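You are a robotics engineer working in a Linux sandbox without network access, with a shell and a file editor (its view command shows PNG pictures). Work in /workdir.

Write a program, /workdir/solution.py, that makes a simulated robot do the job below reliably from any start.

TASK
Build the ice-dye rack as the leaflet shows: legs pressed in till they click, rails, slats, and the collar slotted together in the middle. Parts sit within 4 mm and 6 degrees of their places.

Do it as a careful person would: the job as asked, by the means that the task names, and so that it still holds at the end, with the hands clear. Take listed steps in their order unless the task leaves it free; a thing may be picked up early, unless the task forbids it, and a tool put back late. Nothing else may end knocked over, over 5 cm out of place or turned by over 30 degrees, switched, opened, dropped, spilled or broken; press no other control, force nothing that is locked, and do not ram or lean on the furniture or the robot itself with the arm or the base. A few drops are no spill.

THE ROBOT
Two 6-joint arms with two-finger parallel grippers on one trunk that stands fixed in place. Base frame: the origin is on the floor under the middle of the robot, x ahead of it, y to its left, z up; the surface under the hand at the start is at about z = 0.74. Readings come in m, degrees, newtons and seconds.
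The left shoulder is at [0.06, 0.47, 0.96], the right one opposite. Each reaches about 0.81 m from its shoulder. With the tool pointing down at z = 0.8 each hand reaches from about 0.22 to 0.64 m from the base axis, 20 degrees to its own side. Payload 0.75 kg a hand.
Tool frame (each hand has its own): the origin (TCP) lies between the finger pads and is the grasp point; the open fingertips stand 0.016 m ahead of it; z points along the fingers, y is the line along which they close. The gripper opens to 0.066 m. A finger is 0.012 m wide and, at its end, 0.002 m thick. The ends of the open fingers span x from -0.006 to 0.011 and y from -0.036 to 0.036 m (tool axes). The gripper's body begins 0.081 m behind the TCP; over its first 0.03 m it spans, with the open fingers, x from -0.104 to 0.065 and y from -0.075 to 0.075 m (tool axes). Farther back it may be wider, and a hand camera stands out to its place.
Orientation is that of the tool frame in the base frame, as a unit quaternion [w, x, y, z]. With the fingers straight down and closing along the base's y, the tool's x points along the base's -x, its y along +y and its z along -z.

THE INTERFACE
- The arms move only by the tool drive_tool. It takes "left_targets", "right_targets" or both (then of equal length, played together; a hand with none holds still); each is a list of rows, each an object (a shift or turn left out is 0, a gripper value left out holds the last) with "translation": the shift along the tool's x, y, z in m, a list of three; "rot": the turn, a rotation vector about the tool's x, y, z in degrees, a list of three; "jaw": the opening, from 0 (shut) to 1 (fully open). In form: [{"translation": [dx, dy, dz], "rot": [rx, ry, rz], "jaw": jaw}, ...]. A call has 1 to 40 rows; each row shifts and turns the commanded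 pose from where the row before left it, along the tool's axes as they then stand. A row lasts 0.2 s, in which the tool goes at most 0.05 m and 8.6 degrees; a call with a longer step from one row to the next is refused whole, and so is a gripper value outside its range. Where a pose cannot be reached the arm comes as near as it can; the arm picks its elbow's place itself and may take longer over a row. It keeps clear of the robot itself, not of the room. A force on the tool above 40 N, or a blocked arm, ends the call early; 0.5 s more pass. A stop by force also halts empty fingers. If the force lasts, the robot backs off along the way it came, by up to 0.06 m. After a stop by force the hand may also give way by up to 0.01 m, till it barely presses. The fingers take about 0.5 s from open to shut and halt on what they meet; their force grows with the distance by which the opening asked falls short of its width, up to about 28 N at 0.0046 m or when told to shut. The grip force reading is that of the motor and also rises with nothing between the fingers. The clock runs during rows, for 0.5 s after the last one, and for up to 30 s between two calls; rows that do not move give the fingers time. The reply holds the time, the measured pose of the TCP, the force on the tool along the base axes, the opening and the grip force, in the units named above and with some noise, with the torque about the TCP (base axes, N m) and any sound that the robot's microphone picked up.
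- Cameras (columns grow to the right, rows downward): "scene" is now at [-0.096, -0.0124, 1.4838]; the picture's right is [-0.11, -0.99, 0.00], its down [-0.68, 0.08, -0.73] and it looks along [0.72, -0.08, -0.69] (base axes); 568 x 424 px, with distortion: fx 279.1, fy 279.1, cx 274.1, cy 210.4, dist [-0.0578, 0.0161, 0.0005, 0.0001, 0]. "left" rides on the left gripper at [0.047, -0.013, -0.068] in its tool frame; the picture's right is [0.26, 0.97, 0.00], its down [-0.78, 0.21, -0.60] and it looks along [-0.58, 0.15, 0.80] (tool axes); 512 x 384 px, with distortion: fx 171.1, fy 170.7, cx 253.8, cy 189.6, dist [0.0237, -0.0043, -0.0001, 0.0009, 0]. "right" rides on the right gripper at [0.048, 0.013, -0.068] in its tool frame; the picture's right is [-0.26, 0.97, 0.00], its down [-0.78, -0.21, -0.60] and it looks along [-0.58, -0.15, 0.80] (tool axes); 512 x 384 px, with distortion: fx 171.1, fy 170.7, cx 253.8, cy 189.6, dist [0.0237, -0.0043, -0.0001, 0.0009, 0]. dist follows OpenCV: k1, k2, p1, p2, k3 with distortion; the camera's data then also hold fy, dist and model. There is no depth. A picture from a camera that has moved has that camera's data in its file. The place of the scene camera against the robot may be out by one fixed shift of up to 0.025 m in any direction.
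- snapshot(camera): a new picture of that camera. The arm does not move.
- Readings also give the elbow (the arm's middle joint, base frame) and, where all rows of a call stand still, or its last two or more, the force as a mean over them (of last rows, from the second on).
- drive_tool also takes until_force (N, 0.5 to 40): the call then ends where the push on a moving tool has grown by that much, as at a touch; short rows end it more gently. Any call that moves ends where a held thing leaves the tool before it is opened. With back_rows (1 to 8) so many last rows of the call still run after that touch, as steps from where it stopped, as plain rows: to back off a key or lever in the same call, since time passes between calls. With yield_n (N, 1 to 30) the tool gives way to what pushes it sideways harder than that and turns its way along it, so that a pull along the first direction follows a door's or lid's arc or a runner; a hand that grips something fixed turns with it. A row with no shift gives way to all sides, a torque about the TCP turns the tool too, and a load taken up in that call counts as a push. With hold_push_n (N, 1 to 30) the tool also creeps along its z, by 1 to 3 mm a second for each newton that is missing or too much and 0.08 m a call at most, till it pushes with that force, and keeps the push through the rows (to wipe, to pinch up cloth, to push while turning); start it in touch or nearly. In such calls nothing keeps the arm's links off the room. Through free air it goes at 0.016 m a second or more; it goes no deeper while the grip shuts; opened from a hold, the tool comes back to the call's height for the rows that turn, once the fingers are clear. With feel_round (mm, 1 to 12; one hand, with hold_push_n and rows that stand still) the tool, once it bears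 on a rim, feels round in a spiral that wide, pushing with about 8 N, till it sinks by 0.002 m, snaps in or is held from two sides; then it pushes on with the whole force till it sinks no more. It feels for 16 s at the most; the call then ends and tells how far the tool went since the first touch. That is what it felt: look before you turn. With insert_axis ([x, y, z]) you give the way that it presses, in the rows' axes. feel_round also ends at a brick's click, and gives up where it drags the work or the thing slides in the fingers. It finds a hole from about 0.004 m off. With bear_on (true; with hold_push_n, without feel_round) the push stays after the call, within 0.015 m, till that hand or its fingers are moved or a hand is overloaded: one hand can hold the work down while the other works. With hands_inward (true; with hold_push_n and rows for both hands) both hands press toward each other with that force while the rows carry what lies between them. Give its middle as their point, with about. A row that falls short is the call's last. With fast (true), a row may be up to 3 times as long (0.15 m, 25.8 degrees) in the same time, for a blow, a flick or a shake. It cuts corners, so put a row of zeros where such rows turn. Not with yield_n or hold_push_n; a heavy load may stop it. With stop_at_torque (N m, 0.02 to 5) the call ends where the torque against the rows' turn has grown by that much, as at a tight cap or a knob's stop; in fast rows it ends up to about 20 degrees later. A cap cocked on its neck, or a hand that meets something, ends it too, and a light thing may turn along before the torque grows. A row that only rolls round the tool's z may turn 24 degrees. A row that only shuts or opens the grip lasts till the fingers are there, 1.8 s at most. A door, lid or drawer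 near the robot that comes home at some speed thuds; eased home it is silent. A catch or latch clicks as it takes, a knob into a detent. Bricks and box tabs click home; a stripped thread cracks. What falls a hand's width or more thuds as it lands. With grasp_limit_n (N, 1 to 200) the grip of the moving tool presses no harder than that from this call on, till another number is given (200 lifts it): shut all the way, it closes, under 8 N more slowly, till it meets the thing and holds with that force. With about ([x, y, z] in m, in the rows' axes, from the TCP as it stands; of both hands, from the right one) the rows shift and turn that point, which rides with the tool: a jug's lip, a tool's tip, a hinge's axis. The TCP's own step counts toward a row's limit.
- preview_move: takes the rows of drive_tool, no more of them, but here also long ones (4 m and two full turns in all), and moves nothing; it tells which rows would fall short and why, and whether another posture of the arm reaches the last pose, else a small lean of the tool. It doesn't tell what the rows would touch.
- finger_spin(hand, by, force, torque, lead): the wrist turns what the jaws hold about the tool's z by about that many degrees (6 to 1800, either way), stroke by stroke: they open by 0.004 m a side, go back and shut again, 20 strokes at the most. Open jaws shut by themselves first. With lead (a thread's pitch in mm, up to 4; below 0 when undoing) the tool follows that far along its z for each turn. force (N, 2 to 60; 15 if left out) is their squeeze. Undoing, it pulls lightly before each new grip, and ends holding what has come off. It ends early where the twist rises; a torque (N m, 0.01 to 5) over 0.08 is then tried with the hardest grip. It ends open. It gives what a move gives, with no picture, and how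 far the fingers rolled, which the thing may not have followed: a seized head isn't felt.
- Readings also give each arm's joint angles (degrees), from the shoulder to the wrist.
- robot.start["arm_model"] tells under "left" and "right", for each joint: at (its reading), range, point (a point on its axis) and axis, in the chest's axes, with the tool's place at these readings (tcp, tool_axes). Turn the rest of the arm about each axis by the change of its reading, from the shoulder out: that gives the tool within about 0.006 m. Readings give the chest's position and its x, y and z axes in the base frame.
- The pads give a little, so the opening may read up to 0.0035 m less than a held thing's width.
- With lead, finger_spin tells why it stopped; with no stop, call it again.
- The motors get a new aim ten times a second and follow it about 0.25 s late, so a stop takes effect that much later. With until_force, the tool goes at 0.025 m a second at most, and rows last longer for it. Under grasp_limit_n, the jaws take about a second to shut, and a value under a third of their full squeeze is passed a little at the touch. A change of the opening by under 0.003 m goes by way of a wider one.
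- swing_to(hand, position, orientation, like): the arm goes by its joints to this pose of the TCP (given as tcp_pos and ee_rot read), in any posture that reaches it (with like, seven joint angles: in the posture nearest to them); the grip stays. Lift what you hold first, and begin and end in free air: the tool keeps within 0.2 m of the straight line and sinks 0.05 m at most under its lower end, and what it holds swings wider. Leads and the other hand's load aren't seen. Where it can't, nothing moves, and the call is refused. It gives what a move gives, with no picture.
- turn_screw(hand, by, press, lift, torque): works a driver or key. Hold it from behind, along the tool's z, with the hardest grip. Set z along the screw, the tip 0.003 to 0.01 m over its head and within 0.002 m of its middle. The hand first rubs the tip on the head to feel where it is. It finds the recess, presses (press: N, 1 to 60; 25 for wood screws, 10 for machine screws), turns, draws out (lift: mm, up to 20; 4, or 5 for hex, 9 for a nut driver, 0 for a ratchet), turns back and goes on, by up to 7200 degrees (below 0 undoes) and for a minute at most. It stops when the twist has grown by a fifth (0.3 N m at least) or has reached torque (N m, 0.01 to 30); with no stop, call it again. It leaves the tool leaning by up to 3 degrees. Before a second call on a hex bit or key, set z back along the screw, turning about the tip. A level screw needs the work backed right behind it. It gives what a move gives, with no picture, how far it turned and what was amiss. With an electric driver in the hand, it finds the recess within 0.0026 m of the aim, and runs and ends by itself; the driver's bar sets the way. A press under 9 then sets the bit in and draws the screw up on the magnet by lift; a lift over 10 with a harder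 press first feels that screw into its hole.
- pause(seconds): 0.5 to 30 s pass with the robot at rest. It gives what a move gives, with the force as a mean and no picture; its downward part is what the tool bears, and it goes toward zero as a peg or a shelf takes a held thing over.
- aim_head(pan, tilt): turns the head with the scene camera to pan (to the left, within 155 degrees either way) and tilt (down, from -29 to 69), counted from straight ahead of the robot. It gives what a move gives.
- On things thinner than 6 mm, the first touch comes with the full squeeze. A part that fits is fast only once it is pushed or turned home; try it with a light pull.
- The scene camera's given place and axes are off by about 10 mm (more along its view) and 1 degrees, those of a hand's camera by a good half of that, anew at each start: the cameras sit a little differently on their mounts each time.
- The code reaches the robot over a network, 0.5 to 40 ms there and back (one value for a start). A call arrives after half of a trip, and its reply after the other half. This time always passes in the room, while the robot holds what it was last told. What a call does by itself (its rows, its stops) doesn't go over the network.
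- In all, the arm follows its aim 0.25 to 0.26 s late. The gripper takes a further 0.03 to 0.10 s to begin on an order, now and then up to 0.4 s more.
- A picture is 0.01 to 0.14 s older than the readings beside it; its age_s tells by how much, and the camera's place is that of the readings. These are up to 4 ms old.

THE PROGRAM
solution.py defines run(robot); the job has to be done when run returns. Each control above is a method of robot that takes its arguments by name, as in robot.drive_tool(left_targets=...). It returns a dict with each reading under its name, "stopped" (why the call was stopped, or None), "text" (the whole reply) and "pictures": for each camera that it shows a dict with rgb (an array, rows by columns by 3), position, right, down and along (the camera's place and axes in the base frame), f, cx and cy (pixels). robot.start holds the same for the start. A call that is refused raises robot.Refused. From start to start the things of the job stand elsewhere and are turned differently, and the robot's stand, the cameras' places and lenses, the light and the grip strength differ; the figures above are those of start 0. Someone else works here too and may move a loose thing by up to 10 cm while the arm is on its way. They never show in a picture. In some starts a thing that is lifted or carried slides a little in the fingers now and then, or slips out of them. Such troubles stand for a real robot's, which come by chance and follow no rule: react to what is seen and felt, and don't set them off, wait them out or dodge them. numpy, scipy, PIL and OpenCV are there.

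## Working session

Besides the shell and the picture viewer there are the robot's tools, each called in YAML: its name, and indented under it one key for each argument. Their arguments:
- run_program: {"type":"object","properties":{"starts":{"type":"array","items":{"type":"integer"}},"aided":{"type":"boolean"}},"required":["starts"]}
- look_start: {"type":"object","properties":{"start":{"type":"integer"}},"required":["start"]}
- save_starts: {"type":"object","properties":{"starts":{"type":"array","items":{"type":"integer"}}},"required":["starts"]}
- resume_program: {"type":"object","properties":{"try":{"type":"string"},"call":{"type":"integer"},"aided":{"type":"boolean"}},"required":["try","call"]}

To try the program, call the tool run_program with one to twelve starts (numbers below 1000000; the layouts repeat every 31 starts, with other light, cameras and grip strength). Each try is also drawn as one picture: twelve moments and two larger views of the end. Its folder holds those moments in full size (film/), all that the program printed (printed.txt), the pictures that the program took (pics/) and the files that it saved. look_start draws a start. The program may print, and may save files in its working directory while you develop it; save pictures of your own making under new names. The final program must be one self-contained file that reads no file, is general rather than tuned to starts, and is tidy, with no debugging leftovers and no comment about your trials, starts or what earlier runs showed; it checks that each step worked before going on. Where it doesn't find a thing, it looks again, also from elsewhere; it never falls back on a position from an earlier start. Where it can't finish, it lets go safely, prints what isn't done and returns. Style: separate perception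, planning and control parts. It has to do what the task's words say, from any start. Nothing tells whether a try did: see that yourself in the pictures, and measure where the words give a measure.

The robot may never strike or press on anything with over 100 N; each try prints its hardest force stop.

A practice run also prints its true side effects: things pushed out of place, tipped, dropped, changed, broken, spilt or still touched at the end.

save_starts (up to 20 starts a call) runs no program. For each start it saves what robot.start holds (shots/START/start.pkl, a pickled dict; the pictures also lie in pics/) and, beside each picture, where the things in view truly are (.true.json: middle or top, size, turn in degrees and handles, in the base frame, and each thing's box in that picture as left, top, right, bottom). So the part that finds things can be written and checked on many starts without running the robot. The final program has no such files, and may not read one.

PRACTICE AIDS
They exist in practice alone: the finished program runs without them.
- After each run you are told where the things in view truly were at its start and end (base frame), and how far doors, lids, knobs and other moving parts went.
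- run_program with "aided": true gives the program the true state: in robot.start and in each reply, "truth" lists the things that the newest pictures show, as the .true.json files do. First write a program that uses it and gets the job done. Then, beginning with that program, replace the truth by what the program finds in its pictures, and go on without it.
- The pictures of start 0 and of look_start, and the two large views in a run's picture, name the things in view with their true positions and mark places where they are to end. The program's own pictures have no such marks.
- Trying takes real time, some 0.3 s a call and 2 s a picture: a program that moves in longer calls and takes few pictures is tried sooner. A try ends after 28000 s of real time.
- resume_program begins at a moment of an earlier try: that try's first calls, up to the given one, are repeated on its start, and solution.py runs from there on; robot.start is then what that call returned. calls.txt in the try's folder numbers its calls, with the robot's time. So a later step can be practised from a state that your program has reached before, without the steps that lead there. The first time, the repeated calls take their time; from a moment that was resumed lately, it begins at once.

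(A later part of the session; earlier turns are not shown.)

run_program:
  starts: [129,132,138,139,140,141,142,145,146,147]
  aided: true

```text
start 129: the program ran to its end; ended at 798 s after 716 calls; force stops 0; side effects: none; picture: runs/024_start129/film.png
truly, at the start (base frame, m): drip pan middle [0.464, -0.046, 0.761], turned -101.0 degrees; notched rail middle [0.302, 0.307, 0.76], turned -76.0 degrees; notched rail middle [0.372, 0.24, 0.76], turned -90.0 degrees; rack slat middle [0.44, 0.416, 0.752], turned 158.0 degrees; rack slat middle [0.507, 0.29, 0.761], turned -90.0 degrees; rack slat middle [0.507, 0.245, 0.761], turned -90.0 degrees; rack slat middle [0.507, 0.2, 0.761], turned -90.0 degrees; rack slat middle [0.507, 0.155, 0.761], turned -90.0 degrees; long collar wall middle [0.317, -0.092, 0.769], turned 93.0 degrees; short collar wall middle [0.312, -0.323, 0.769], turned 68.0 degrees; long collar wall middle [0.388, -0.361, 0.769], turned 79.0 degrees; short collar wall middle [0.498, -0.39, 0.769], turned -116.0 degrees; rack leg middle [0.616, -0.137, 0.781], turned -48.0 degrees; rack leg middle [0.281, -0.055, 0.781], turned -91.0 degrees; rack leg middle [0.658, -0.343, 0.749], turned 91.0 degrees; rack leg middle [0.454, -0.262, 0.781], turned 19.0 degrees
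truly, at the end (base frame, m): drip pan middle [0.464, -0.046, 0.761], turned -101.0 degrees; notched rail middle [0.531, -0.059, 0.821], turned 79.0 degrees; notched rail middle [0.398, -0.033, 0.821], turned 79.0 degrees; rack slat middle [0.451, -0.117, 0.83], turned -101.0 degrees; rack slat middle [0.479, 0.025, 0.83], turned 79.0 degrees; rack slat middle [0.463, -0.046, 0.83], turned -101.0 degrees; rack slat middle [0.458, -0.081, 0.83], turned -101.0 degrees; rack slat middle [0.471, -0.011, 0.83], turned -101.0 degrees; long collar wall middle [0.418, -0.036, 0.856], turned -101.0 degrees; short collar wall middle [0.45, -0.109, 0.856], turned 169.0 degrees; long collar wall middle [0.509, -0.054, 0.856], turned -101.0 degrees; short collar wall middle [0.476, 0.019, 0.856], turned -11.0 degrees; rack leg middle [0.418, 0.07, 0.791], turned -45.0 degrees; rack leg middle [0.511, -0.162, 0.791], turned -76.0 degrees; rack leg middle [0.377, -0.136, 0.791], turned -36.0 degrees; rack leg middle [0.551, 0.044, 0.791], turned 143.0 degrees
The rack is built.

start 132: the program ran to its end; ended at 751 s after 662 calls; force stops 0; side effects: none; picture: runs/024_start132/film.png
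truly, at the start (base frame, m): drip pan middle [0.477, -0.035, 0.761], turned -90.0 degrees; notched rail middle [0.341, 0.303, 0.76], turned -95.0 degrees; notched rail middle [0.303, -0.029, 0.76], turned 76.0 degrees; rack slat middle [0.573, 0.345, 0.761], turned 91.0 degrees; rack slat middle [0.507, 0.29, 0.761], turned -90.0 degrees; rack slat middle [0.507, 0.245, 0.761], turned -90.0 degrees; rack slat middle [0.507, 0.2, 0.761], turned -90.0 degrees; rack slat middle [0.361, 0.151, 0.758], turned 83.0 degrees; long collar wall middle [0.265, -0.292, 0.76], turned -88.0 degrees; short collar wall middle [0.652, -0.278, 0.766], turned -167.0 degrees; long collar wall middle [0.379, -0.295, 0.769], turned -67.0 degrees; short collar wall middle [0.45, -0.462, 0.767], turned 69.0 degrees; rack leg middle [0.299, -0.398, 0.781], turned 160.0 degrees; rack leg middle [0.61, -0.215, 0.781], turned -160.0 degrees; rack leg middle [0.611, -0.391, 0.781], turned -116.0 degrees; rack leg middle [0.5, -0.481, 0.749], turned -1.0 degrees
truly, at the end (base frame, m): drip pan middle [0.373, -0.016, 0.761], turned -93.0 degrees; notched rail middle [0.305, -0.011, 0.821], turned -93.0 degrees; notched rail middle [0.441, -0.018, 0.821], turned 87.0 degrees; rack slat middle [0.372, -0.05, 0.83], turned 87.0 degrees; rack slat middle [0.375, 0.021, 0.83], turned -93.0 degrees; rack slat middle [0.374, -0.015, 0.83], turned -93.0 degrees; rack slat middle [0.37, -0.087, 0.83], turned -93.0 degrees; rack slat middle [0.377, 0.057, 0.83], turned 87.0 degrees; long collar wall middle [0.327, -0.014, 0.856], turned 87.0 degrees; short collar wall middle [0.369, -0.082, 0.856], turned 178.0 degrees; long collar wall middle [0.419, -0.018, 0.856], turned -93.0 degrees; short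 collar wall middle [0.376, 0.05, 0.856], turned 177.0 degrees; rack leg middle [0.3, -0.117, 0.791], turned -157.0 degrees; rack leg middle [0.446, 0.086, 0.791], turned -163.0 degrees; rack leg middle [0.31, 0.093, 0.791], turned -60.0 degrees; rack leg middle [0.436, -0.124, 0.791], turned -102.0 degrees
The rack is built.

start 138: the program ran to its end; ended at 646 s after 566 calls; force stops 0; side effects: none; picture: runs/024_start138/film.png
truly, at the start (base frame, m): drip pan middle [0.408, -0.061, 0.761], turned 167.0 degrees; notched rail middle [0.303, 0.337, 0.76], turned -105.0 degrees; notched rail middle [0.372, 0.24, 0.76], turned -90.0 degrees; rack slat middle [0.507, 0.335, 0.761], turned -90.0 degrees; rack slat middle [0.521, 0.288, 0.761], turned -82.0 degrees; rack slat middle [0.507, 0.245, 0.761], turned -90.0 degrees; rack slat middle [0.507, 0.2, 0.761], turned -90.0 degrees; rack slat middle [0.49, 0.144, 0.758], turned 110.0 degrees; long collar wall middle [0.434, -0.468, 0.767], turned 127.0 degrees; short collar wall middle [0.429, -0.33, 0.769], turned 0.0 degrees; long collar wall middle [0.482, -0.365, 0.769], turned 0.0 degrees; short collar wall middle [0.596, -0.19, 0.769], turned -84.0 degrees; rack leg middle [0.538, -0.426, 0.781], turned 121.0 degrees; rack leg middle [0.3, -0.247, 0.781], turned -5.0 degrees; rack leg middle [0.582, -0.329, 0.781], turned -134.0 degrees; rack leg middle [0.387, -0.258, 0.781], turned -81.0 degrees
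truly, at the end (base frame, m): drip pan middle [0.407, -0.062, 0.761], turned 167.0 degrees; notched rail middle [0.393, -0.129, 0.821], turned 167.0 degrees; notched rail middle [0.421, 0.004, 0.821], turned -12.0 degrees; rack slat middle [0.442, -0.071, 0.83], turned 168.0 degrees; rack slat middle [0.337, -0.047, 0.83], turned 168.0 degrees; rack slat middle [0.372, -0.053, 0.83], turned 168.0 degrees; rack slat middle [0.478, -0.079, 0.83], turned 168.0 degrees; rack slat middle [0.408, -0.061, 0.83], turned -12.0 degrees; long collar wall middle [0.397, -0.108, 0.856], turned 167.0 degrees; short collar wall middle [0.342, -0.048, 0.856], turned 77.0 degrees; long collar wall middle [0.416, -0.018, 0.856], turned 167.0 degrees; short collar wall middle [0.47, -0.079, 0.856], turned -102.0 degrees; rack leg middle [0.525, -0.019, 0.791], turned 107.0 degrees; rack leg middle [0.495, -0.151, 0.791], turned -18.0 degrees; rack leg middle [0.32, 0.027, 0.791], turned -106.0 degrees; rack leg middle [0.29, -0.106, 0.791], turned -49.0 degrees
The rack is built.

start 139: the program ran to its end; ended at 747 s after 676 calls; force stops 0; side effects: none; picture: runs/024_start139/film.png
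truly, at the start (base frame, m): drip pan middle [0.528, -0.085, 0.761], turned -90.0 degrees; notched rail middle [0.367, 0.19, 0.76], turned -90.0 degrees; notched rail middle [0.422, 0.19, 0.76], turned -90.0 degrees; rack slat middle [0.557, 0.285, 0.761], turned -90.0 degrees; rack slat middle [0.557, 0.252, 0.761], turned -91.0 degrees; rack slat middle [0.557, 0.195, 0.761], turned -90.0 degrees; rack slat middle [0.67, 0.148, 0.756], turned -88.0 degrees; rack slat middle [0.33, 0.134, 0.755], turned 180.0 degrees; long collar wall middle [0.401, -0.414, 0.769], turned -90.0 degrees; short collar wall middle [0.568, -0.39, 0.769], turned -180.0 degrees; long collar wall middle [0.436, -0.463, 0.769], turned -83.0 degrees; short collar wall middle [0.661, -0.323, 0.769], turned -84.0 degrees; rack leg middle [0.311, -0.396, 0.772], turned -87.0 degrees; rack leg middle [0.504, -0.491, 0.781], turned 41.0 degrees; rack leg middle [0.365, -0.207, 0.781], turned 12.0 degrees; rack leg middle [0.489, -0.35, 0.781], turned -128.0 degrees
truly, at the end (base frame, m): drip pan middle [0.429, -0.105, 0.761], turned -92.0 degrees; notched rail middle [0.498, -0.107, 0.821], turned -92.0 degrees; notched rail middle [0.362, -0.103, 0.821], turned 88.0 degrees; rack slat middle [0.432, -0.033, 0.83], turned -92.0 degrees; rack slat middle [0.43, -0.069, 0.83], turned -92.0 degrees; rack slat middle [0.431, -0.105, 0.83], turned 88.0 degrees; rack slat middle [0.428, -0.141, 0.83], turned 88.0 degrees; rack slat middle [0.427, -0.177, 0.83], turned 88.0 degrees; long collar wall middle [0.475, -0.107, 0.856], turned -92.0 degrees; short collar wall middle [0.431, -0.038, 0.856], turned 177.0 degrees; long collar wall middle [0.383, -0.103, 0.856], turned -92.0 degrees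; short collar wall middle [0.427, -0.17, 0.856], turned 178.0 degrees; rack leg middle [0.357, -0.208, 0.791], turned -62.0 degrees; rack leg middle [0.501, -0.003, 0.791], turned 127.0 degrees; rack leg middle [0.493, -0.212, 0.791], turned -65.0 degrees; rack leg middle [0.365, 0.002, 0.791], turned -40.0 degrees
The rack is built.

start 140: the program ran to its end; ended at 732 s after 639 calls; force stops 0; side effects: none; picture: runs/024_start140/film.png
truly, at the start (base frame, m): drip pan middle [0.527, 0.015, 0.761], turned -90.0 degrees; notched rail middle [0.367, 0.29, 0.76], turned -90.0 degrees; notched rail middle [0.427, 0.374, 0.76], turned -89.0 degrees; rack slat middle [0.642, 0.415, 0.755], turned -90.0 degrees; rack slat middle [0.557, 0.34, 0.761], turned -90.0 degrees; rack slat middle [0.557, 0.295, 0.761], turned -90.0 degrees; rack slat middle [0.308, 0.348, 0.746], turned 3.0 degrees; rack slat middle [0.557, 0.205, 0.761], turned -90.0 degrees; long collar wall middle [0.362, -0.09, 0.769], turned 73.0 degrees; short collar wall middle [0.548, -0.357, 0.769], turned -101.0 degrees; long collar wall middle [0.384, -0.349, 0.769], turned -89.0 degrees; short collar wall middle [0.654, -0.352, 0.769], turned 3.0 degrees; rack leg middle [0.694, -0.278, 0.772], turned 114.0 degrees; rack leg middle [0.582, -0.171, 0.781], turned 42.0 degrees; rack leg middle [0.332, -0.23, 0.781], turned 61.0 degrees; rack leg middle [0.504, -0.38, 0.781], turned -98.0 degrees
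truly, at the end (base frame, m): drip pan middle [0.433, 0.007, 0.761], turned -92.0 degrees; notched rail middle [0.501, 0.006, 0.821], turned -92.0 degrees; notched rail middle [0.366, 0.009, 0.821], turned -92.0 degrees; rack slat middle [0.434, 0.043, 0.83], turned -91.0 degrees; rack slat middle [0.432, -0.029, 0.83], turned -91.0 degrees; rack slat middle [0.432, 0.008, 0.83], turned -91.0 degrees; rack slat middle [0.436, 0.079, 0.83], turned -91.0 degrees; rack slat middle [0.433, -0.064, 0.83], turned -91.0 degrees; long collar wall middle [0.478, 0.005, 0.856], turned -92.0 degrees; short collar wall middle [0.434, 0.073, 0.856], turned -1.0 degrees; long collar wall middle [0.386, 0.008, 0.856], turned -92.0 degrees; short collar wall middle [0.431, -0.059, 0.856], turned -2.0 degrees; rack leg middle [0.498, -0.1, 0.791], turned -176.0 degrees; rack leg middle [0.368, 0.114, 0.791], turned 41.0 degrees; rack leg middle [0.504, 0.11, 0.791], turned -106.0 degrees; rack leg middle [0.362, -0.096, 0.791], turned -69.0 degrees
The rack is built.

start 141: the program ran to its end; ended at 977 s after 890 calls; force stops 0; side effects: none; picture: runs/024_start141/film.png
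truly, at the start (base frame, m): drip pan middle [0.527, 0.015, 0.761], turned -90.0 degrees; notched rail middle [0.315, 0.287, 0.751], turned -88.0 degrees; notched rail middle [0.362, 0.157, 0.76], turned -90.0 degrees; rack slat middle [0.557, 0.385, 0.761], turned -90.0 degrees; rack slat middle [0.557, 0.34, 0.761], turned -90.0 degrees; rack slat middle [0.64, 0.312, 0.759], turned -88.0 degrees; rack slat middle [0.388, 0.406, 0.755], turned 2.0 degrees; rack slat middle [0.557, 0.205, 0.761], turned -90.0 degrees; long collar wall middle [0.344, -0.28, 0.769], turned -111.0 degrees; short collar wall middle [0.587, -0.287, 0.769], turned 172.0 degrees; long collar wall middle [0.402, -0.169, 0.769], turned 91.0 degrees; short collar wall middle [0.64, -0.371, 0.769], turned 13.0 degrees; rack leg middle [0.366, -0.091, 0.781], turned 15.0 degrees; rack leg middle [0.404, -0.348, 0.781], turned -6.0 degrees; rack leg middle [0.412, -0.393, 0.781], turned 159.0 degrees; rack leg middle [0.474, -0.35, 0.781], turned 47.0 degrees
truly, at the end (base frame, m): drip pan middle [0.433, 0.025, 0.761], turned -91.0 degrees; notched rail middle [0.366, 0.026, 0.821], turned 89.0 degrees; notched rail middle [0.501, 0.025, 0.821], turned 89.0 degrees; rack slat middle [0.432, 0.026, 0.83], turned -91.0 degrees; rack slat middle [0.434, 0.061, 0.83], turned -91.0 degrees; rack slat middle [0.435, 0.098, 0.83], turned -90.0 degrees; rack slat middle [0.433, -0.046, 0.83], turned -91.0 degrees; rack slat middle [0.434, -0.01, 0.83], turned -91.0 degrees; long collar wall middle [0.479, 0.025, 0.856], turned 89.0 degrees; short collar wall middle [0.435, 0.091, 0.856], turned -1.0 degrees; long collar wall middle [0.388, 0.027, 0.856], turned 89.0 degrees; short collar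 wall middle [0.433, -0.039, 0.856], turned -1.0 degrees; rack leg middle [0.367, 0.131, 0.791], turned 70.0 degrees; rack leg middle [0.503, 0.129, 0.791], turned 52.0 degrees; rack leg middle [0.364, -0.079, 0.791], turned 35.0 degrees; rack leg middle [0.5, -0.081, 0.791], turned 15.0 degrees
The rack is built.

start 142: the program ran to its end; ended at 1518 s after 899 calls; force stops 0; side effects: airer was pushed out of place; airer is still touched; picture: runs/024_start142/film.png
truly, at the start (base frame, m): drip pan middle [0.577, -0.085, 0.761], turned -90.0 degrees; notched rail middle [0.405, 0.218, 0.76], turned -105.0 degrees; notched rail middle [0.472, 0.19, 0.76], turned -90.0 degrees; rack slat middle [0.607, 0.285, 0.761], turned -90.0 degrees; rack slat middle [0.607, 0.24, 0.761], turned -90.0 degrees; rack slat middle [0.607, 0.195, 0.761], turned -90.0 degrees; rack slat middle [0.607, 0.15, 0.761], turned -90.0 degrees; rack slat middle [0.607, 0.105, 0.761], turned -90.0 degrees; long collar wall middle [0.502, -0.504, 0.76], turned -180.0 degrees; short collar wall middle [0.617, -0.39, 0.769], turned -180.0 degrees; long collar wall middle [0.467, -0.255, 0.769], turned -174.0 degrees; short collar wall middle [0.481, -0.391, 0.769], turned -90.0 degrees; rack leg middle [0.428, -0.06, 0.781], turned -130.0 degrees; rack leg middle [0.604, -0.428, 0.781], turned -1.0 degrees; rack leg middle [0.523, -0.459, 0.781], turned 140.0 degrees; rack leg middle [0.387, -0.395, 0.781], turned 102.0 degrees
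truly, at the end (base frame, m): drip pan middle [0.577, -0.085, 0.761], turned -90.0 degrees; notched rail middle [0.405, 0.218, 0.76], turned -105.0 degrees; notched rail middle [0.472, 0.19, 0.76], turned -90.0 degrees; rack slat middle [0.607, 0.285, 0.761], turned -90.0 degrees; rack slat middle [0.607, 0.24, 0.761], turned -90.0 degrees; rack slat middle [0.607, 0.195, 0.761], turned -90.0 degrees; rack slat middle [0.607, 0.15, 0.761], turned -90.0 degrees; rack slat middle [0.607, 0.105, 0.761], turned -90.0 degrees; long collar wall middle [0.502, -0.504, 0.76], turned -180.0 degrees; short collar wall middle [0.617, -0.39, 0.769], turned -180.0 degrees; long collar wall middle [0.467, -0.255, 0.769], turned -174.0 degrees; short collar wall middle [0.481, -0.391, 0.769], turned -90.0 degrees; rack leg middle [0.428, -0.06, 0.781], turned -130.0 degrees; rack leg middle [0.604, -0.428, 0.781], turned -1.0 degrees; rack leg middle [0.523, -0.459, 0.781], turned 140.0 degrees; rack leg middle [0.387, -0.395, 0.781], turned 102.0 degrees
Not done: 4 x leg, 2 x rail, 5 x slat, 2 x long wall, 2 x short wall

start 145: the program ran to its end; ended at 743 s after 668 calls; force stops 0; side effects: none; picture: runs/024_start145/film.png
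truly, at the start (base frame, m): drip pan middle [0.441, -0.161, 0.761], turned -5.0 degrees; notched rail middle [0.367, 0.14, 0.76], turned -90.0 degrees; notched rail middle [0.436, 0.202, 0.76], turned -89.0 degrees; rack slat middle [0.554, 0.254, 0.759], turned -79.0 degrees; rack slat middle [0.557, 0.19, 0.761], turned -90.0 degrees; rack slat middle [0.557, 0.145, 0.761], turned -90.0 degrees; rack slat middle [0.532, 0.007, 0.755], turned -75.0 degrees; rack slat middle [0.557, 0.055, 0.761], turned -90.0 degrees; long collar wall middle [0.378, -0.429, 0.769], turned -87.0 degrees; short collar wall middle [0.567, -0.44, 0.769], turned -180.0 degrees; long collar wall middle [0.411, -0.445, 0.769], turned -88.0 degrees; short collar wall middle [0.5, -0.533, 0.769], turned -109.0 degrees; rack leg middle [0.339, -0.488, 0.781], turned 11.0 degrees; rack leg middle [0.645, -0.161, 0.781], turned 149.0 degrees; rack leg middle [0.664, -0.247, 0.781], turned -139.0 degrees; rack leg middle [0.67, -0.43, 0.781], turned -35.0 degrees
truly, at the end (base frame, m): drip pan middle [0.441, -0.161, 0.761], turned -4.0 degrees; notched rail middle [0.435, -0.229, 0.821], turned -4.0 degrees; notched rail middle [0.446, -0.094, 0.821], turned -4.0 degrees; rack slat middle [0.405, -0.16, 0.83], turned 176.0 degrees; rack slat middle [0.477, -0.162, 0.83], turned 176.0 degrees; rack slat middle [0.512, -0.166, 0.83], turned 176.0 degrees; rack slat middle [0.44, -0.16, 0.83], turned -4.0 degrees; rack slat middle [0.369, -0.154, 0.83], turned 176.0 degrees; long collar wall middle [0.444, -0.115, 0.856], turned 175.0 degrees; short collar wall middle [0.375, -0.155, 0.856], turned -95.0 degrees; long collar wall middle [0.437, -0.207, 0.856], turned 175.0 degrees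; short collar wall middle [0.507, -0.166, 0.856], turned -94.0 degrees; rack leg middle [0.342, -0.085, 0.791], turned 67.0 degrees; rack leg middle [0.551, -0.101, 0.791], turned 175.0 degrees; rack leg middle [0.331, -0.221, 0.791], turned 66.0 degrees; tie-dyed t-shirt middle [0.677, 0.397, 0.772], its own corners (two of the hem, then the upper outer ends) [[0.673, 0.476, 0.741], [0.681, 0.404, 0.741], [0.579, 0.348, 0.741], [0.754, 0.452, 0.741]], the middle of its top edge [0.654, 0.313, 0.745], 21% lying open
The rack is built.

start 146: the program ran to its end; ended at 757 s after 662 calls; force stops 0; side effects: none; picture: runs/024_start146/film.png
truly, at the start (base frame, m): drip pan middle [0.527, 0.015, 0.761], turned -90.0 degrees; notched rail middle [0.33, 0.252, 0.76], turned -100.0 degrees; notched rail middle [0.424, 0.388, 0.76], turned -93.0 degrees; rack slat middle [0.557, 0.385, 0.761], turned -90.0 degrees; rack slat middle [0.557, 0.34, 0.761], turned -90.0 degrees; rack slat middle [0.557, 0.295, 0.761], turned -90.0 degrees; rack slat middle [0.384, 0.324, 0.755], turned -1.0 degrees; rack slat middle [0.557, 0.205, 0.761], turned -90.0 degrees; long collar wall middle [0.377, -0.26, 0.769], turned -90.0 degrees; short collar wall middle [0.567, -0.29, 0.769], turned 180.0 degrees; long collar wall middle [0.351, -0.044, 0.769], turned -60.0 degrees; short collar wall middle [0.457, -0.268, 0.769], turned 102.0 degrees; rack leg middle [0.658, -0.154, 0.781], turned -156.0 degrees; rack leg middle [0.628, -0.257, 0.781], turned 114.0 degrees; rack leg middle [0.588, -0.382, 0.781], turned -75.0 degrees; rack leg middle [0.404, -0.376, 0.781], turned 100.0 degrees
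truly, at the end (base frame, m): drip pan middle [0.432, -0.013, 0.761], turned -89.0 degrees; notched rail middle [0.5, -0.013, 0.821], turned 91.0 degrees; notched rail middle [0.364, -0.015, 0.821], turned -89.0 degrees; rack slat middle [0.43, 0.058, 0.83], turned -89.0 degrees; rack slat middle [0.431, 0.022, 0.83], turned -89.0 degrees; rack slat middle [0.431, -0.014, 0.83], turned -89.0 degrees; rack slat middle [0.435, -0.086, 0.83], turned -90.0 degrees; rack slat middle [0.433, -0.05, 0.83], turned -89.0 degrees; long collar wall middle [0.477, -0.013, 0.856], turned -89.0 degrees; short collar wall middle [0.433, -0.078, 0.856], turned -180.0 degrees; long collar wall middle [0.385, -0.013, 0.856], turned -89.0 degrees; short collar wall middle [0.429, 0.053, 0.856], turned -180.0 degrees; rack leg middle [0.501, -0.117, 0.791], turned 174.0 degrees; rack leg middle [0.365, -0.119, 0.791], turned -51.0 degrees; rack leg middle [0.363, 0.091, 0.791], turned -90.0 degrees; rack leg middle [0.499, 0.093, 0.791], turned -33.0 degrees
The rack is built.

start 147: the program crashed; ended at 20 s after 9 calls; force stops 0; side effects: none; picture: runs/024_start147/film.png
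truly, at the start (base frame, m): drip pan middle [0.45, 0.066, 0.761], turned -89.0 degrees; notched rail middle [0.268, 0.425, 0.751], turned 90.0 degrees; notched rail middle [0.284, 0.144, 0.76], turned 95.0 degrees; rack slat middle [0.508, 0.435, 0.761], turned -90.0 degrees; rack slat middle [0.508, 0.39, 0.761], turned -90.0 degrees; rack slat middle [0.341, 0.374, 0.755], turned -7.0 degrees; rack slat middle [0.527, 0.287, 0.761], turned -90.0 degrees; rack slat middle [0.508, 0.255, 0.761], turned -90.0 degrees; long collar wall middle [0.327, -0.21, 0.769], turned -90.0 degrees; short collar wall middle [0.517, -0.24, 0.769], turned 180.0 degrees; long collar wall middle [0.398, -0.28, 0.769], turned -81.0 degrees; short collar wall middle [0.562, -0.288, 0.769], turned 8.0 degrees; rack leg middle [0.615, 0.112, 0.781], turned -166.0 degrees; rack leg middle [0.279, -0.227, 0.781], turned 85.0 degrees; rack leg middle [0.587, -0.072, 0.781], turned -153.0 degrees; rack leg middle [0.294, -0.055, 0.781], turned -74.0 degrees
truly, at the end (base frame, m): drip pan middle [0.45, 0.066, 0.761], turned -89.0 degrees; notched rail middle [0.268, 0.425, 0.751], turned 90.0 degrees; notched rail middle [0.284, 0.144, 0.76], turned 95.0 degrees; rack slat middle [0.508, 0.435, 0.761], turned -90.0 degrees; rack slat middle [0.508, 0.39, 0.761], turned -90.0 degrees; rack slat middle [0.341, 0.374, 0.755], turned -7.0 degrees; rack slat middle [0.527, 0.287, 0.761], turned -90.0 degrees; rack slat middle [0.508, 0.255, 0.761], turned -90.0 degrees; long collar wall middle [0.327, -0.21, 0.769], turned -90.0 degrees; short collar wall middle [0.517, -0.24, 0.769], turned 180.0 degrees; long collar wall middle [0.398, -0.28, 0.769], turned -81.0 degrees; short collar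 wall middle [0.562, -0.288, 0.769], turned 8.0 degrees; rack leg middle [0.615, 0.112, 0.781], turned -166.0 degrees; rack leg middle [0.279, -0.227, 0.781], turned 85.0 degrees; rack leg middle [0.587, -0.072, 0.781], turned -153.0 degrees; rack leg middle [0.294, -0.055, 0.781], turned -74.0 degrees
Traceback (most recent call last):
  File "solution.py", line 2725, in run
    builder.build()
    ~~~~~~~~~~~~~^^
  File "solution.py", line 2453, in build
    if not self.next_move():
           ~~~~~~~~~~~~~~^^
  File "solution.py", line 2779, in next_move
    return _next(self)
  File "solution.py", line 2466, in next_move
    self.survey()
    ~~~~~~~~~~~^^
  File "solution.py", line 2755, in wrapper
    try: r=orig(self,*a,**k)
           ~~~~^^^^^^^^^^^^^
  File "solution.py", line 2502, in survey
    eyes.study(hand, data, self.belief.parts, list(COUNTS)[1:])
    ~~~~~~~~~~^^^^^^^^^^^^^^^^^^^^^^^^^^^^^^^^^^^^^^^^^^^^^^^^^
  File "solution.py", line 2814, in study
    v=_study(self,camera,data,parts,search); out=[]
  File "solution.py", line 1433, in study
    view.align()
    ~~~~~~~~~~^^
  File "solution.py", line 1190, in align
    T, S = self._expect(belief.pan)
           ~~~~~~~~~~~~^^^^^^^^^^^^
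  File "solution.py", line 1106, in _expect
    T, J = self.belief.relative(self.belief.locate(thing), self._located())
                                ~~~~~~~~~~~~~~~~~~^^^^^^^
  File "solution.py", line 840, in locate
    T, J = self._child(thing.parent, thing.local, thing.rows)
           ~~~~~~~~~~~^^^^^^^^^^^^^^^^^^^^^^^^^^^^^^^^^^^^^^^
  File "solution.py", line 846, in _child
    T = base @ local
        ~~~~~^~~~~~~
ValueError: matmul: Input operand 1 does not have enough dimensions (has 0, gufunc core with signature (n?,k),(k,m?)->(n?,m?) requires 1)
```

```bash
cd /workdir; wc -l src/*.py; ls runs | tail -15
```

```text
   129 src/a_geom.py
   297 src/b_shapes.py
   127 src/c_kin.py
   231 src/d_view.py
   210 src/e_belief.py
   454 src/f_sight.py
   526 src/g_plan.py
   137 src/h_control.py
   315 src/i_skills.py
   300 src/j_job.py
    50 src/xlib.py
    31 src/xlib2.py
   117 src/z_debug.py
  2924 total
023_start108
023_start113
023_start97
023_start98
023_start99
024_start129
024_start132
024_start138
024_start139
024_start140
024_start141
024_start142
024_start145
024_start146
024_start147
```

```bash
cd /workdir; cat src/j_job.py
```

```text
# ======================================================================================
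# The job
# ======================================================================================
class Builder:
    """Does one move at a time, each chosen from what is known to be done so far."""
    SURVEY = [(0.34, 0.30, 0.96, 0, 0), (0.50, 0.31, 0.94, 0, 15), (0.44, 0.08, 0.94, 20, 15)]
    TABLE_POINTS = [(0.32, 0.0), (0.33, -0.3), (0.5, -0.5), (0.68, -0.32), (0.5, -0.25), (0.66, 0.0), (0.48, 0.0),
                    (0.33, 0.3), (0.5, 0.25), (0.68, 0.3), (0.5, 0.45)]
    TOLERANCE = {'rail': (2.4, 1.6), 'slat': (2.0, 1.2), 'long wall': (1.8, 2.0), 'short wall': (2.6, 2.5)}  # mm, degrees
    MOVES, SEARCHES = 150, 3

    def __init__(self, robot):
        self.robot, self.belief = robot, Belief(robot.start)
        self.eyes, self.planner, self.motion = Eyes(robot, self.belief), Planner(self.belief), Motion(robot, self.belief)
        self.skills = Skills(self.belief, self.eyes, self.planner, self.motion)
        self.seats = leaflet_seats(self.belief.pan)
        self.rng = np.random.default_rng(0)
        self.surveyed = self.reviewed = self.pan_goal = None
        self.pan_moves = self.rethinks = 0
        self.redone, self.losses = collections.Counter(), collections.Counter()

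    def build(self):
        for _ in range(self.MOVES):
            try:
                if not self.next_move():
                    return
            except Stopped:
                self.reviewed = None
                with contextlib.suppress(Stopped):
                    self.skills.recover()

    def next_move(self):
        """Does the next thing that is due. Returns False when nothing is left that can be done."""
        belief, seats = self.belief, self.open_seats()
        step = seats[0].step if seats else None
        doubtful = [part for part in belief.parts if part.seat and not self.in_place(part, part.seat, 2.0)]
        if not self.surveyed:
            self.survey()
        elif belief.held():
            self.put_down(belief.held())
        elif self.motion.pops:
            self.unclick(self.motion.pops.pop())
        elif doubtful:
            self.confirm(doubtful[0], doubtful[0].seat, 2.0)
        elif belief.board.lost or any(part.lost and part.local is not None for part in belief.parts) or belief.pan.lost:
            return self.search()
        elif self.reviewed != (step,) and step != self.seats[0].step:
            self.review(step)
        elif seats:
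            return (self.arrange_pan() or self.clear_rack(seats[0]) or self.free_shut_in(seats) or any(map(self.space_walls, seats))
                    or self.fill([seat for seat in seats if seat.step == step]) or self.rethink())
        else:
            return False
        return True

    def open_seats(self):
        taken = [part.seat for part in self.belief.parts]
        return [seat for seat in self.seats if seat not in taken]

    # ---- finding the parts ---------------------------------------------------------
    def survey(self):
        """A look from the head, then closer ones from both hands, which also show how each arm is off."""
        motion, eyes = self.motion, self.eyes
        self.robot.aim_head(pan=0, tilt=50)
        for hand in HANDS:
            motion.anchor(hand)
        self.skills.park(*HANDS)
        eyes.sweep('scene', COUNTS)
        for place in self.SURVEY:
            for group in [HANDS] if place[1] > 0.2 else [HANDS[:1], HANDS[1:]]:
                goals = {hand: tool_pose(hand, *(place if hand in group else Skills.PARKED)) for hand in HANDS}
                motion.follow({hand: [motion.joints(hand, T)] for hand, T in goals.items()}, FULL_OPENING, rest=2)
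                for hand, data in [(hand, eyes.shoot(hand)) for hand in group]:
                    eyes.study(hand, data, self.belief.parts, list(COUNTS)[1:])
        self.surveyed = True
        self.search()

    def search(self):
        """Looks for missing parts where they were last seen, from the head, and then all over the table."""
        belief = self.belief
        lost = [part for part in belief.parts[1:] if part.lost and part.local is not None]
        last_seen = [belief.pose(part)[:3, 3] for part in lost]
        self.losses.update(lost)
        elusive = [part for part in lost if self.losses[part] % 2 == 0 and part is not belief.pan]
        for part in elusive:
            belief.mislay(part)
        for point in last_seen + [None] + last_seen + [np.array([x, y, BOARD_TOP]) for x, y in self.TABLE_POINTS]:
            if not belief.missing():
                break
            if point is None:
                self.skills.park(*HANDS)
                self.eyes.sweep('scene', belief.missing())
            else:
                views = list(itertools.islice(self.planner.viewpoints(point, 0.24), 3))
                for hand, T in views and [views[self.rng.integers(len(views)) if belief.vain_searches or elusive else 0]]:
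                    self.skills.visit(hand, T)
                    self.eyes.sweep(hand, belief.missing())
        for part in belief.parts[2:]:
            if part.lost:
                belief.forget(part)
        belief.vain_searches = belief.vain_searches + 1 if belief.missing() else 0
        return not (belief.pan.lost or belief.board.lost) or belief.vain_searches < self.SEARCHES

    def rethink(self):
        """With no move at hand, looks at everything afresh and allows for moving the pan again."""
        self.rethinks += 1
        if self.rethinks > self.SEARCHES:
            return False
        for part in self.belief.loose(self.open_seats()[0].kind):
            self.belief.loosen(part, self.belief.wander(part))
            self.inspect(part)
        self.pan_moves, self.reviewed = 0, None
        return self.search()

    # ---- checking ------------------------------------------------------------------
    def in_place(self, part, seat, grace=0.0):
        """Whether a part is believed to sit in its seat. A leg has clicked, which is proof enough.

        The marks are well inside what is allowed; they come nearer to it for a seat that has been done over.
        """
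        if part.kind == 'leg':
            return True
        shift, turn = self.planner.off_seat(part, seat)
        marks = np.minimum(np.add(self.TOLERANCE[part.kind], (grace, grace / 2)), 3.1) + 0.25 * self.redone[seat]
        return not part.lost and shift < min(3.6, marks[0]) * MM and turn < min(5, marks[1]) * DEG

    def unclick(self, point):
        """A pop was heard with a hand at point: the nearest leg no longer counts as pressed in."""
        legs = [leg for leg in self.belief.of_kind('leg') if leg.seat]
        for leg in sorted(legs, key=lambda leg: norm(self.belief.pose(leg)[:3, 3] - point))[:1]:
            leg.seat = None
            self.belief.attach(leg, None)
            self.belief.loosen(leg, self.belief.wander(leg))
            self.inspect(leg)

    def inspect(self, part, sides=1):
        """Looks at a part till it has shown well from so many sides, trying two more at the most."""
        for hand, T in itertools.islice(self.planner.viewpoints(self.belief.pose(part)[:3, 3], 0.2), sides + 2):
            self.skills.visit(hand, T)
            match = self.eyes.sweep(hand).matches.get(part)
            sides -= bool(match and match.clear and match.seen > 0.35)
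            if not sides:
                return

    def confirm(self, part, seat, grace):
        """Takes a fresh look at a part that seems to be off its seat, and acts if it is."""
        belief = self.belief
        if part.lost:
            belief.shift(part, belief.pose(seat.base) @ seat.nearest(part.local))
        belief.loosen(part, belief.wander(part))
        belief.pin(part, seat.base, seat.nearest(part.local), seat.grip() / 100)
        self.inspect(part, 2)
        if self.planner.off_seat(part, seat)[1] < self.TOLERANCE[part.kind][1] * DEG:
            belief.pin(part, seat.base, seat.nearest(part.local), seat.grip())
        if not self.in_place(part, seat, grace):
            self.reseat(part, seat)

    def reseat(self, part, seat):
        """Eases a part into its seat if it is near enough; otherwise it counts as loose from now on."""
        belief, planner = self.belief, self.planner
        self.redone[seat] += 1
        easy = planner.can_ease(part, seat) and self.redone[seat] % 4
        plan = planner.direct(part, planner.spots(part), Seat(part.kind, belief.pose(part))) if easy else NO_PLAN
        if not plan.pick:
            part.seat = None
            belief.attach(part, None)
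        elif way := self.skills.ease_in(part, plan.pick, seat):
            self.accept(part, seat, self.skills.release(part, way, seat))

    def review(self, step):
        """Looks the rack over from two sides before the next step is begun."""
        belief = self.belief
        built = [part for part in belief.parts if part.seat]
        for part in built:
            if part.kind != 'leg':
                belief.loosen(part, 0.01 * belief.wander(part))
        top = max(belief.pose(part)[2, 3] for part in built)
        for hand, T in itertools.islice(self.planner.viewpoints(np.r_[belief.pose(belief.pan)[:2, 3], top], 0.21), 2):
            self.skills.visit(hand, T)
            self.eyes.sweep(hand)
        self.reviewed = (step,)

    # ---- building ------------------------------------------------------------------
    def arrange_pan(self):
        """Brings the pan within easy reach, first clearing its way. Returns whether that took a move."""
        belief, planner, pan = self.belief, self.planner, self.belief.pan
        if self.pan_moves == 0:
            self.pan_goal = planner.pan_place(self.open_seats())
        self.pan_moves += 1
        if self.pan_goal is not None and self.pan_moves < 12 and differs(belief.pose(pan), self.pan_goal, 14, 180):
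            lane = np.vstack([apply(T, pan.shape.corners) for T in (belief.pose(pan), self.pan_goal)])
            for part in planner.in_the_way(self.pan_goal):
                if self.move(planner.aside(part, planner.spots(part), belief.pose(part)[:2, 3], [lane])):
                    return True
            plan = planner.direct(pan, planner.spots(pan), Seat('pan', self.pan_goal))
            if plan.pick:
                self.skills.drag_pan(plan)
                self.inspect(pan)
                return True
        self.pan_goal = None
        return False

    def clear_rack(self, seat):
        """Sets aside the topmost thing on the rack that isn't due yet. Returns whether there was one."""
        belief, planner = self.belief, self.planner
        early = [part for part in belief.things() if part.seat and part.seat.step > seat.step]
        early += [part for part in belief.loose() if part.kind != seat.kind and planner.over_pan(part)]
        early.sort(key=lambda part: (-belief.pose(part)[2, 3] - 0.01 * (part.kind == 'short wall')))
        return any(self.move(planner.aside(part, planner.spots(part), belief.pose(part)[:2, 3])) for part in early)

    def free_shut_in(self, seats):
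        """Fetches a part that the growing rack would shut in. Returns whether there was one."""
        belief, planner = self.belief, self.planner
        for part in planner.shut_in(seats):
            if self.move(planner.aside(part, planner.spots(part), (0.38, math.copysign(0.33, belief.pose(part)[1, 3])))):
                return True
        return False

    def space_walls(self, seat):
        """Rights a long wall if the two stand too wide or narrow for this seat. Returns whether that took a move."""
        excess = {wall: abs(slot[0]) / MM - 46 for wall, slot in self.planner.slots(seat).items()}
        if len(excess) < 2 or abs(sum(excess.values())) < 2.4 + 0.5 * sum(self.redone[wall.seat] for wall in excess):
            return False
        wall = max(excess, key=lambda wall: abs(excess[wall]))
        self.reseat(wall, wall.seat)
        return True

    def fill(self, seats):
        """Fills one of the seats: with a part that lies on the rack if there is one, else the farthest seat first."""
        belief, planner = self.belief, self.planner
        loose = belief.loose(seats[0].kind)
        for parts, order in (([part for part in loose if planner.over_pan(part)], 1), (loose, -1)):
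            if parts:
                middle = np.mean([belief.pose(part)[:3, 3] for part in parts], 0)
                for seat in sorted(seats, key=lambda seat: order * norm(planner.goal(seat)[:3, 3] - middle)):
                    if self.move(planner.choose(parts, seat)):
                        return True
        return any(self.move(planner.make_room(part)) for part in loose)

    def move(self, plan):
        """Carries a plan out as far as it goes; next time, other grasps are preferred. Returns False if there is no plan."""
        if plan.pick:
            self.planner.mishaps[plan.part, plan.pick.grasp] += 0.3
            if self.skills.pick_up(plan.part, plan.pick):
                self.deliver(plan.part, plan.seat)
            if plan.part.lost:
                self.reviewed = None
        return bool(plan.pick)

    def deliver(self, part, seat):
        """Takes the held part to a seat, by way of the other hand if need be, and lets go of it there."""
        skills, misses = self.skills, 0
        for _ in range(7):
            plan = self.planner.transfer(part, skills.holding(part), seat) if skills.still_held(part) else NO_PLAN
            if not plan.pick or misses == (2 if part.kind == 'slat' else 4) or self.belief.pan.lost and seat.base:
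                return
            if plan.taker:
                skills.hand_over(part, plan)
                continue
            offset = self.rng.normal(size=6) * (MM, MM, 0, 0, 0, 0.4 * DEG) * (misses > 1)
            if skills.lower(part, plan.place, seat, offset):
                view = skills.release(part, plan.place, seat)
                return self.accept(part, seat, view) if seat.base else None
            misses += 1
            self.belief.loosen(self.belief.pan, 0.03 * self.belief.wander(self.belief.pan))
            self.belief.loosen(part, 0.2 * self.belief.wander(part))

    def accept(self, part, seat, view):
        """Has a part that was just let go of confirmed, unless it is plainly seen to sit well."""
        match = view.matches.get(part)
        if part.kind != 'leg' and not (match and match.good and self.in_place(part, seat)):
            self.confirm(part, seat, 0.4)
        if not self.open_seats():
            self.reviewed = None

    def put_down(self, part):
        """Sets a held part down on a free place."""
        plan = self.planner.aside(part, self.skills.holding(part), self.belief.pose(part)[:2, 3])
        if plan.pick:
            self.deliver(part, plan.seat)
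        if self.belief.held():
            self.skills.let_go(part)

    def finish(self):
        """Lets go, takes the hands clear, and says what isn't done."""
        with contextlib.suppress(Stopped):
            if self.belief.held():
                self.put_down(self.belief.held())
            self.skills.park(*HANDS)
        undone = collections.Counter(seat.kind for seat in self.open_seats())
        print('Not done: ' + ', '.join(f'{count} x {kind}' for kind, count in undone.items()) if undone else 'The rack is built.')


def run(robot):
    builder = Builder(robot)
    with contextlib.suppress(robot.Refused):
        builder.build()
    builder.finish()
```

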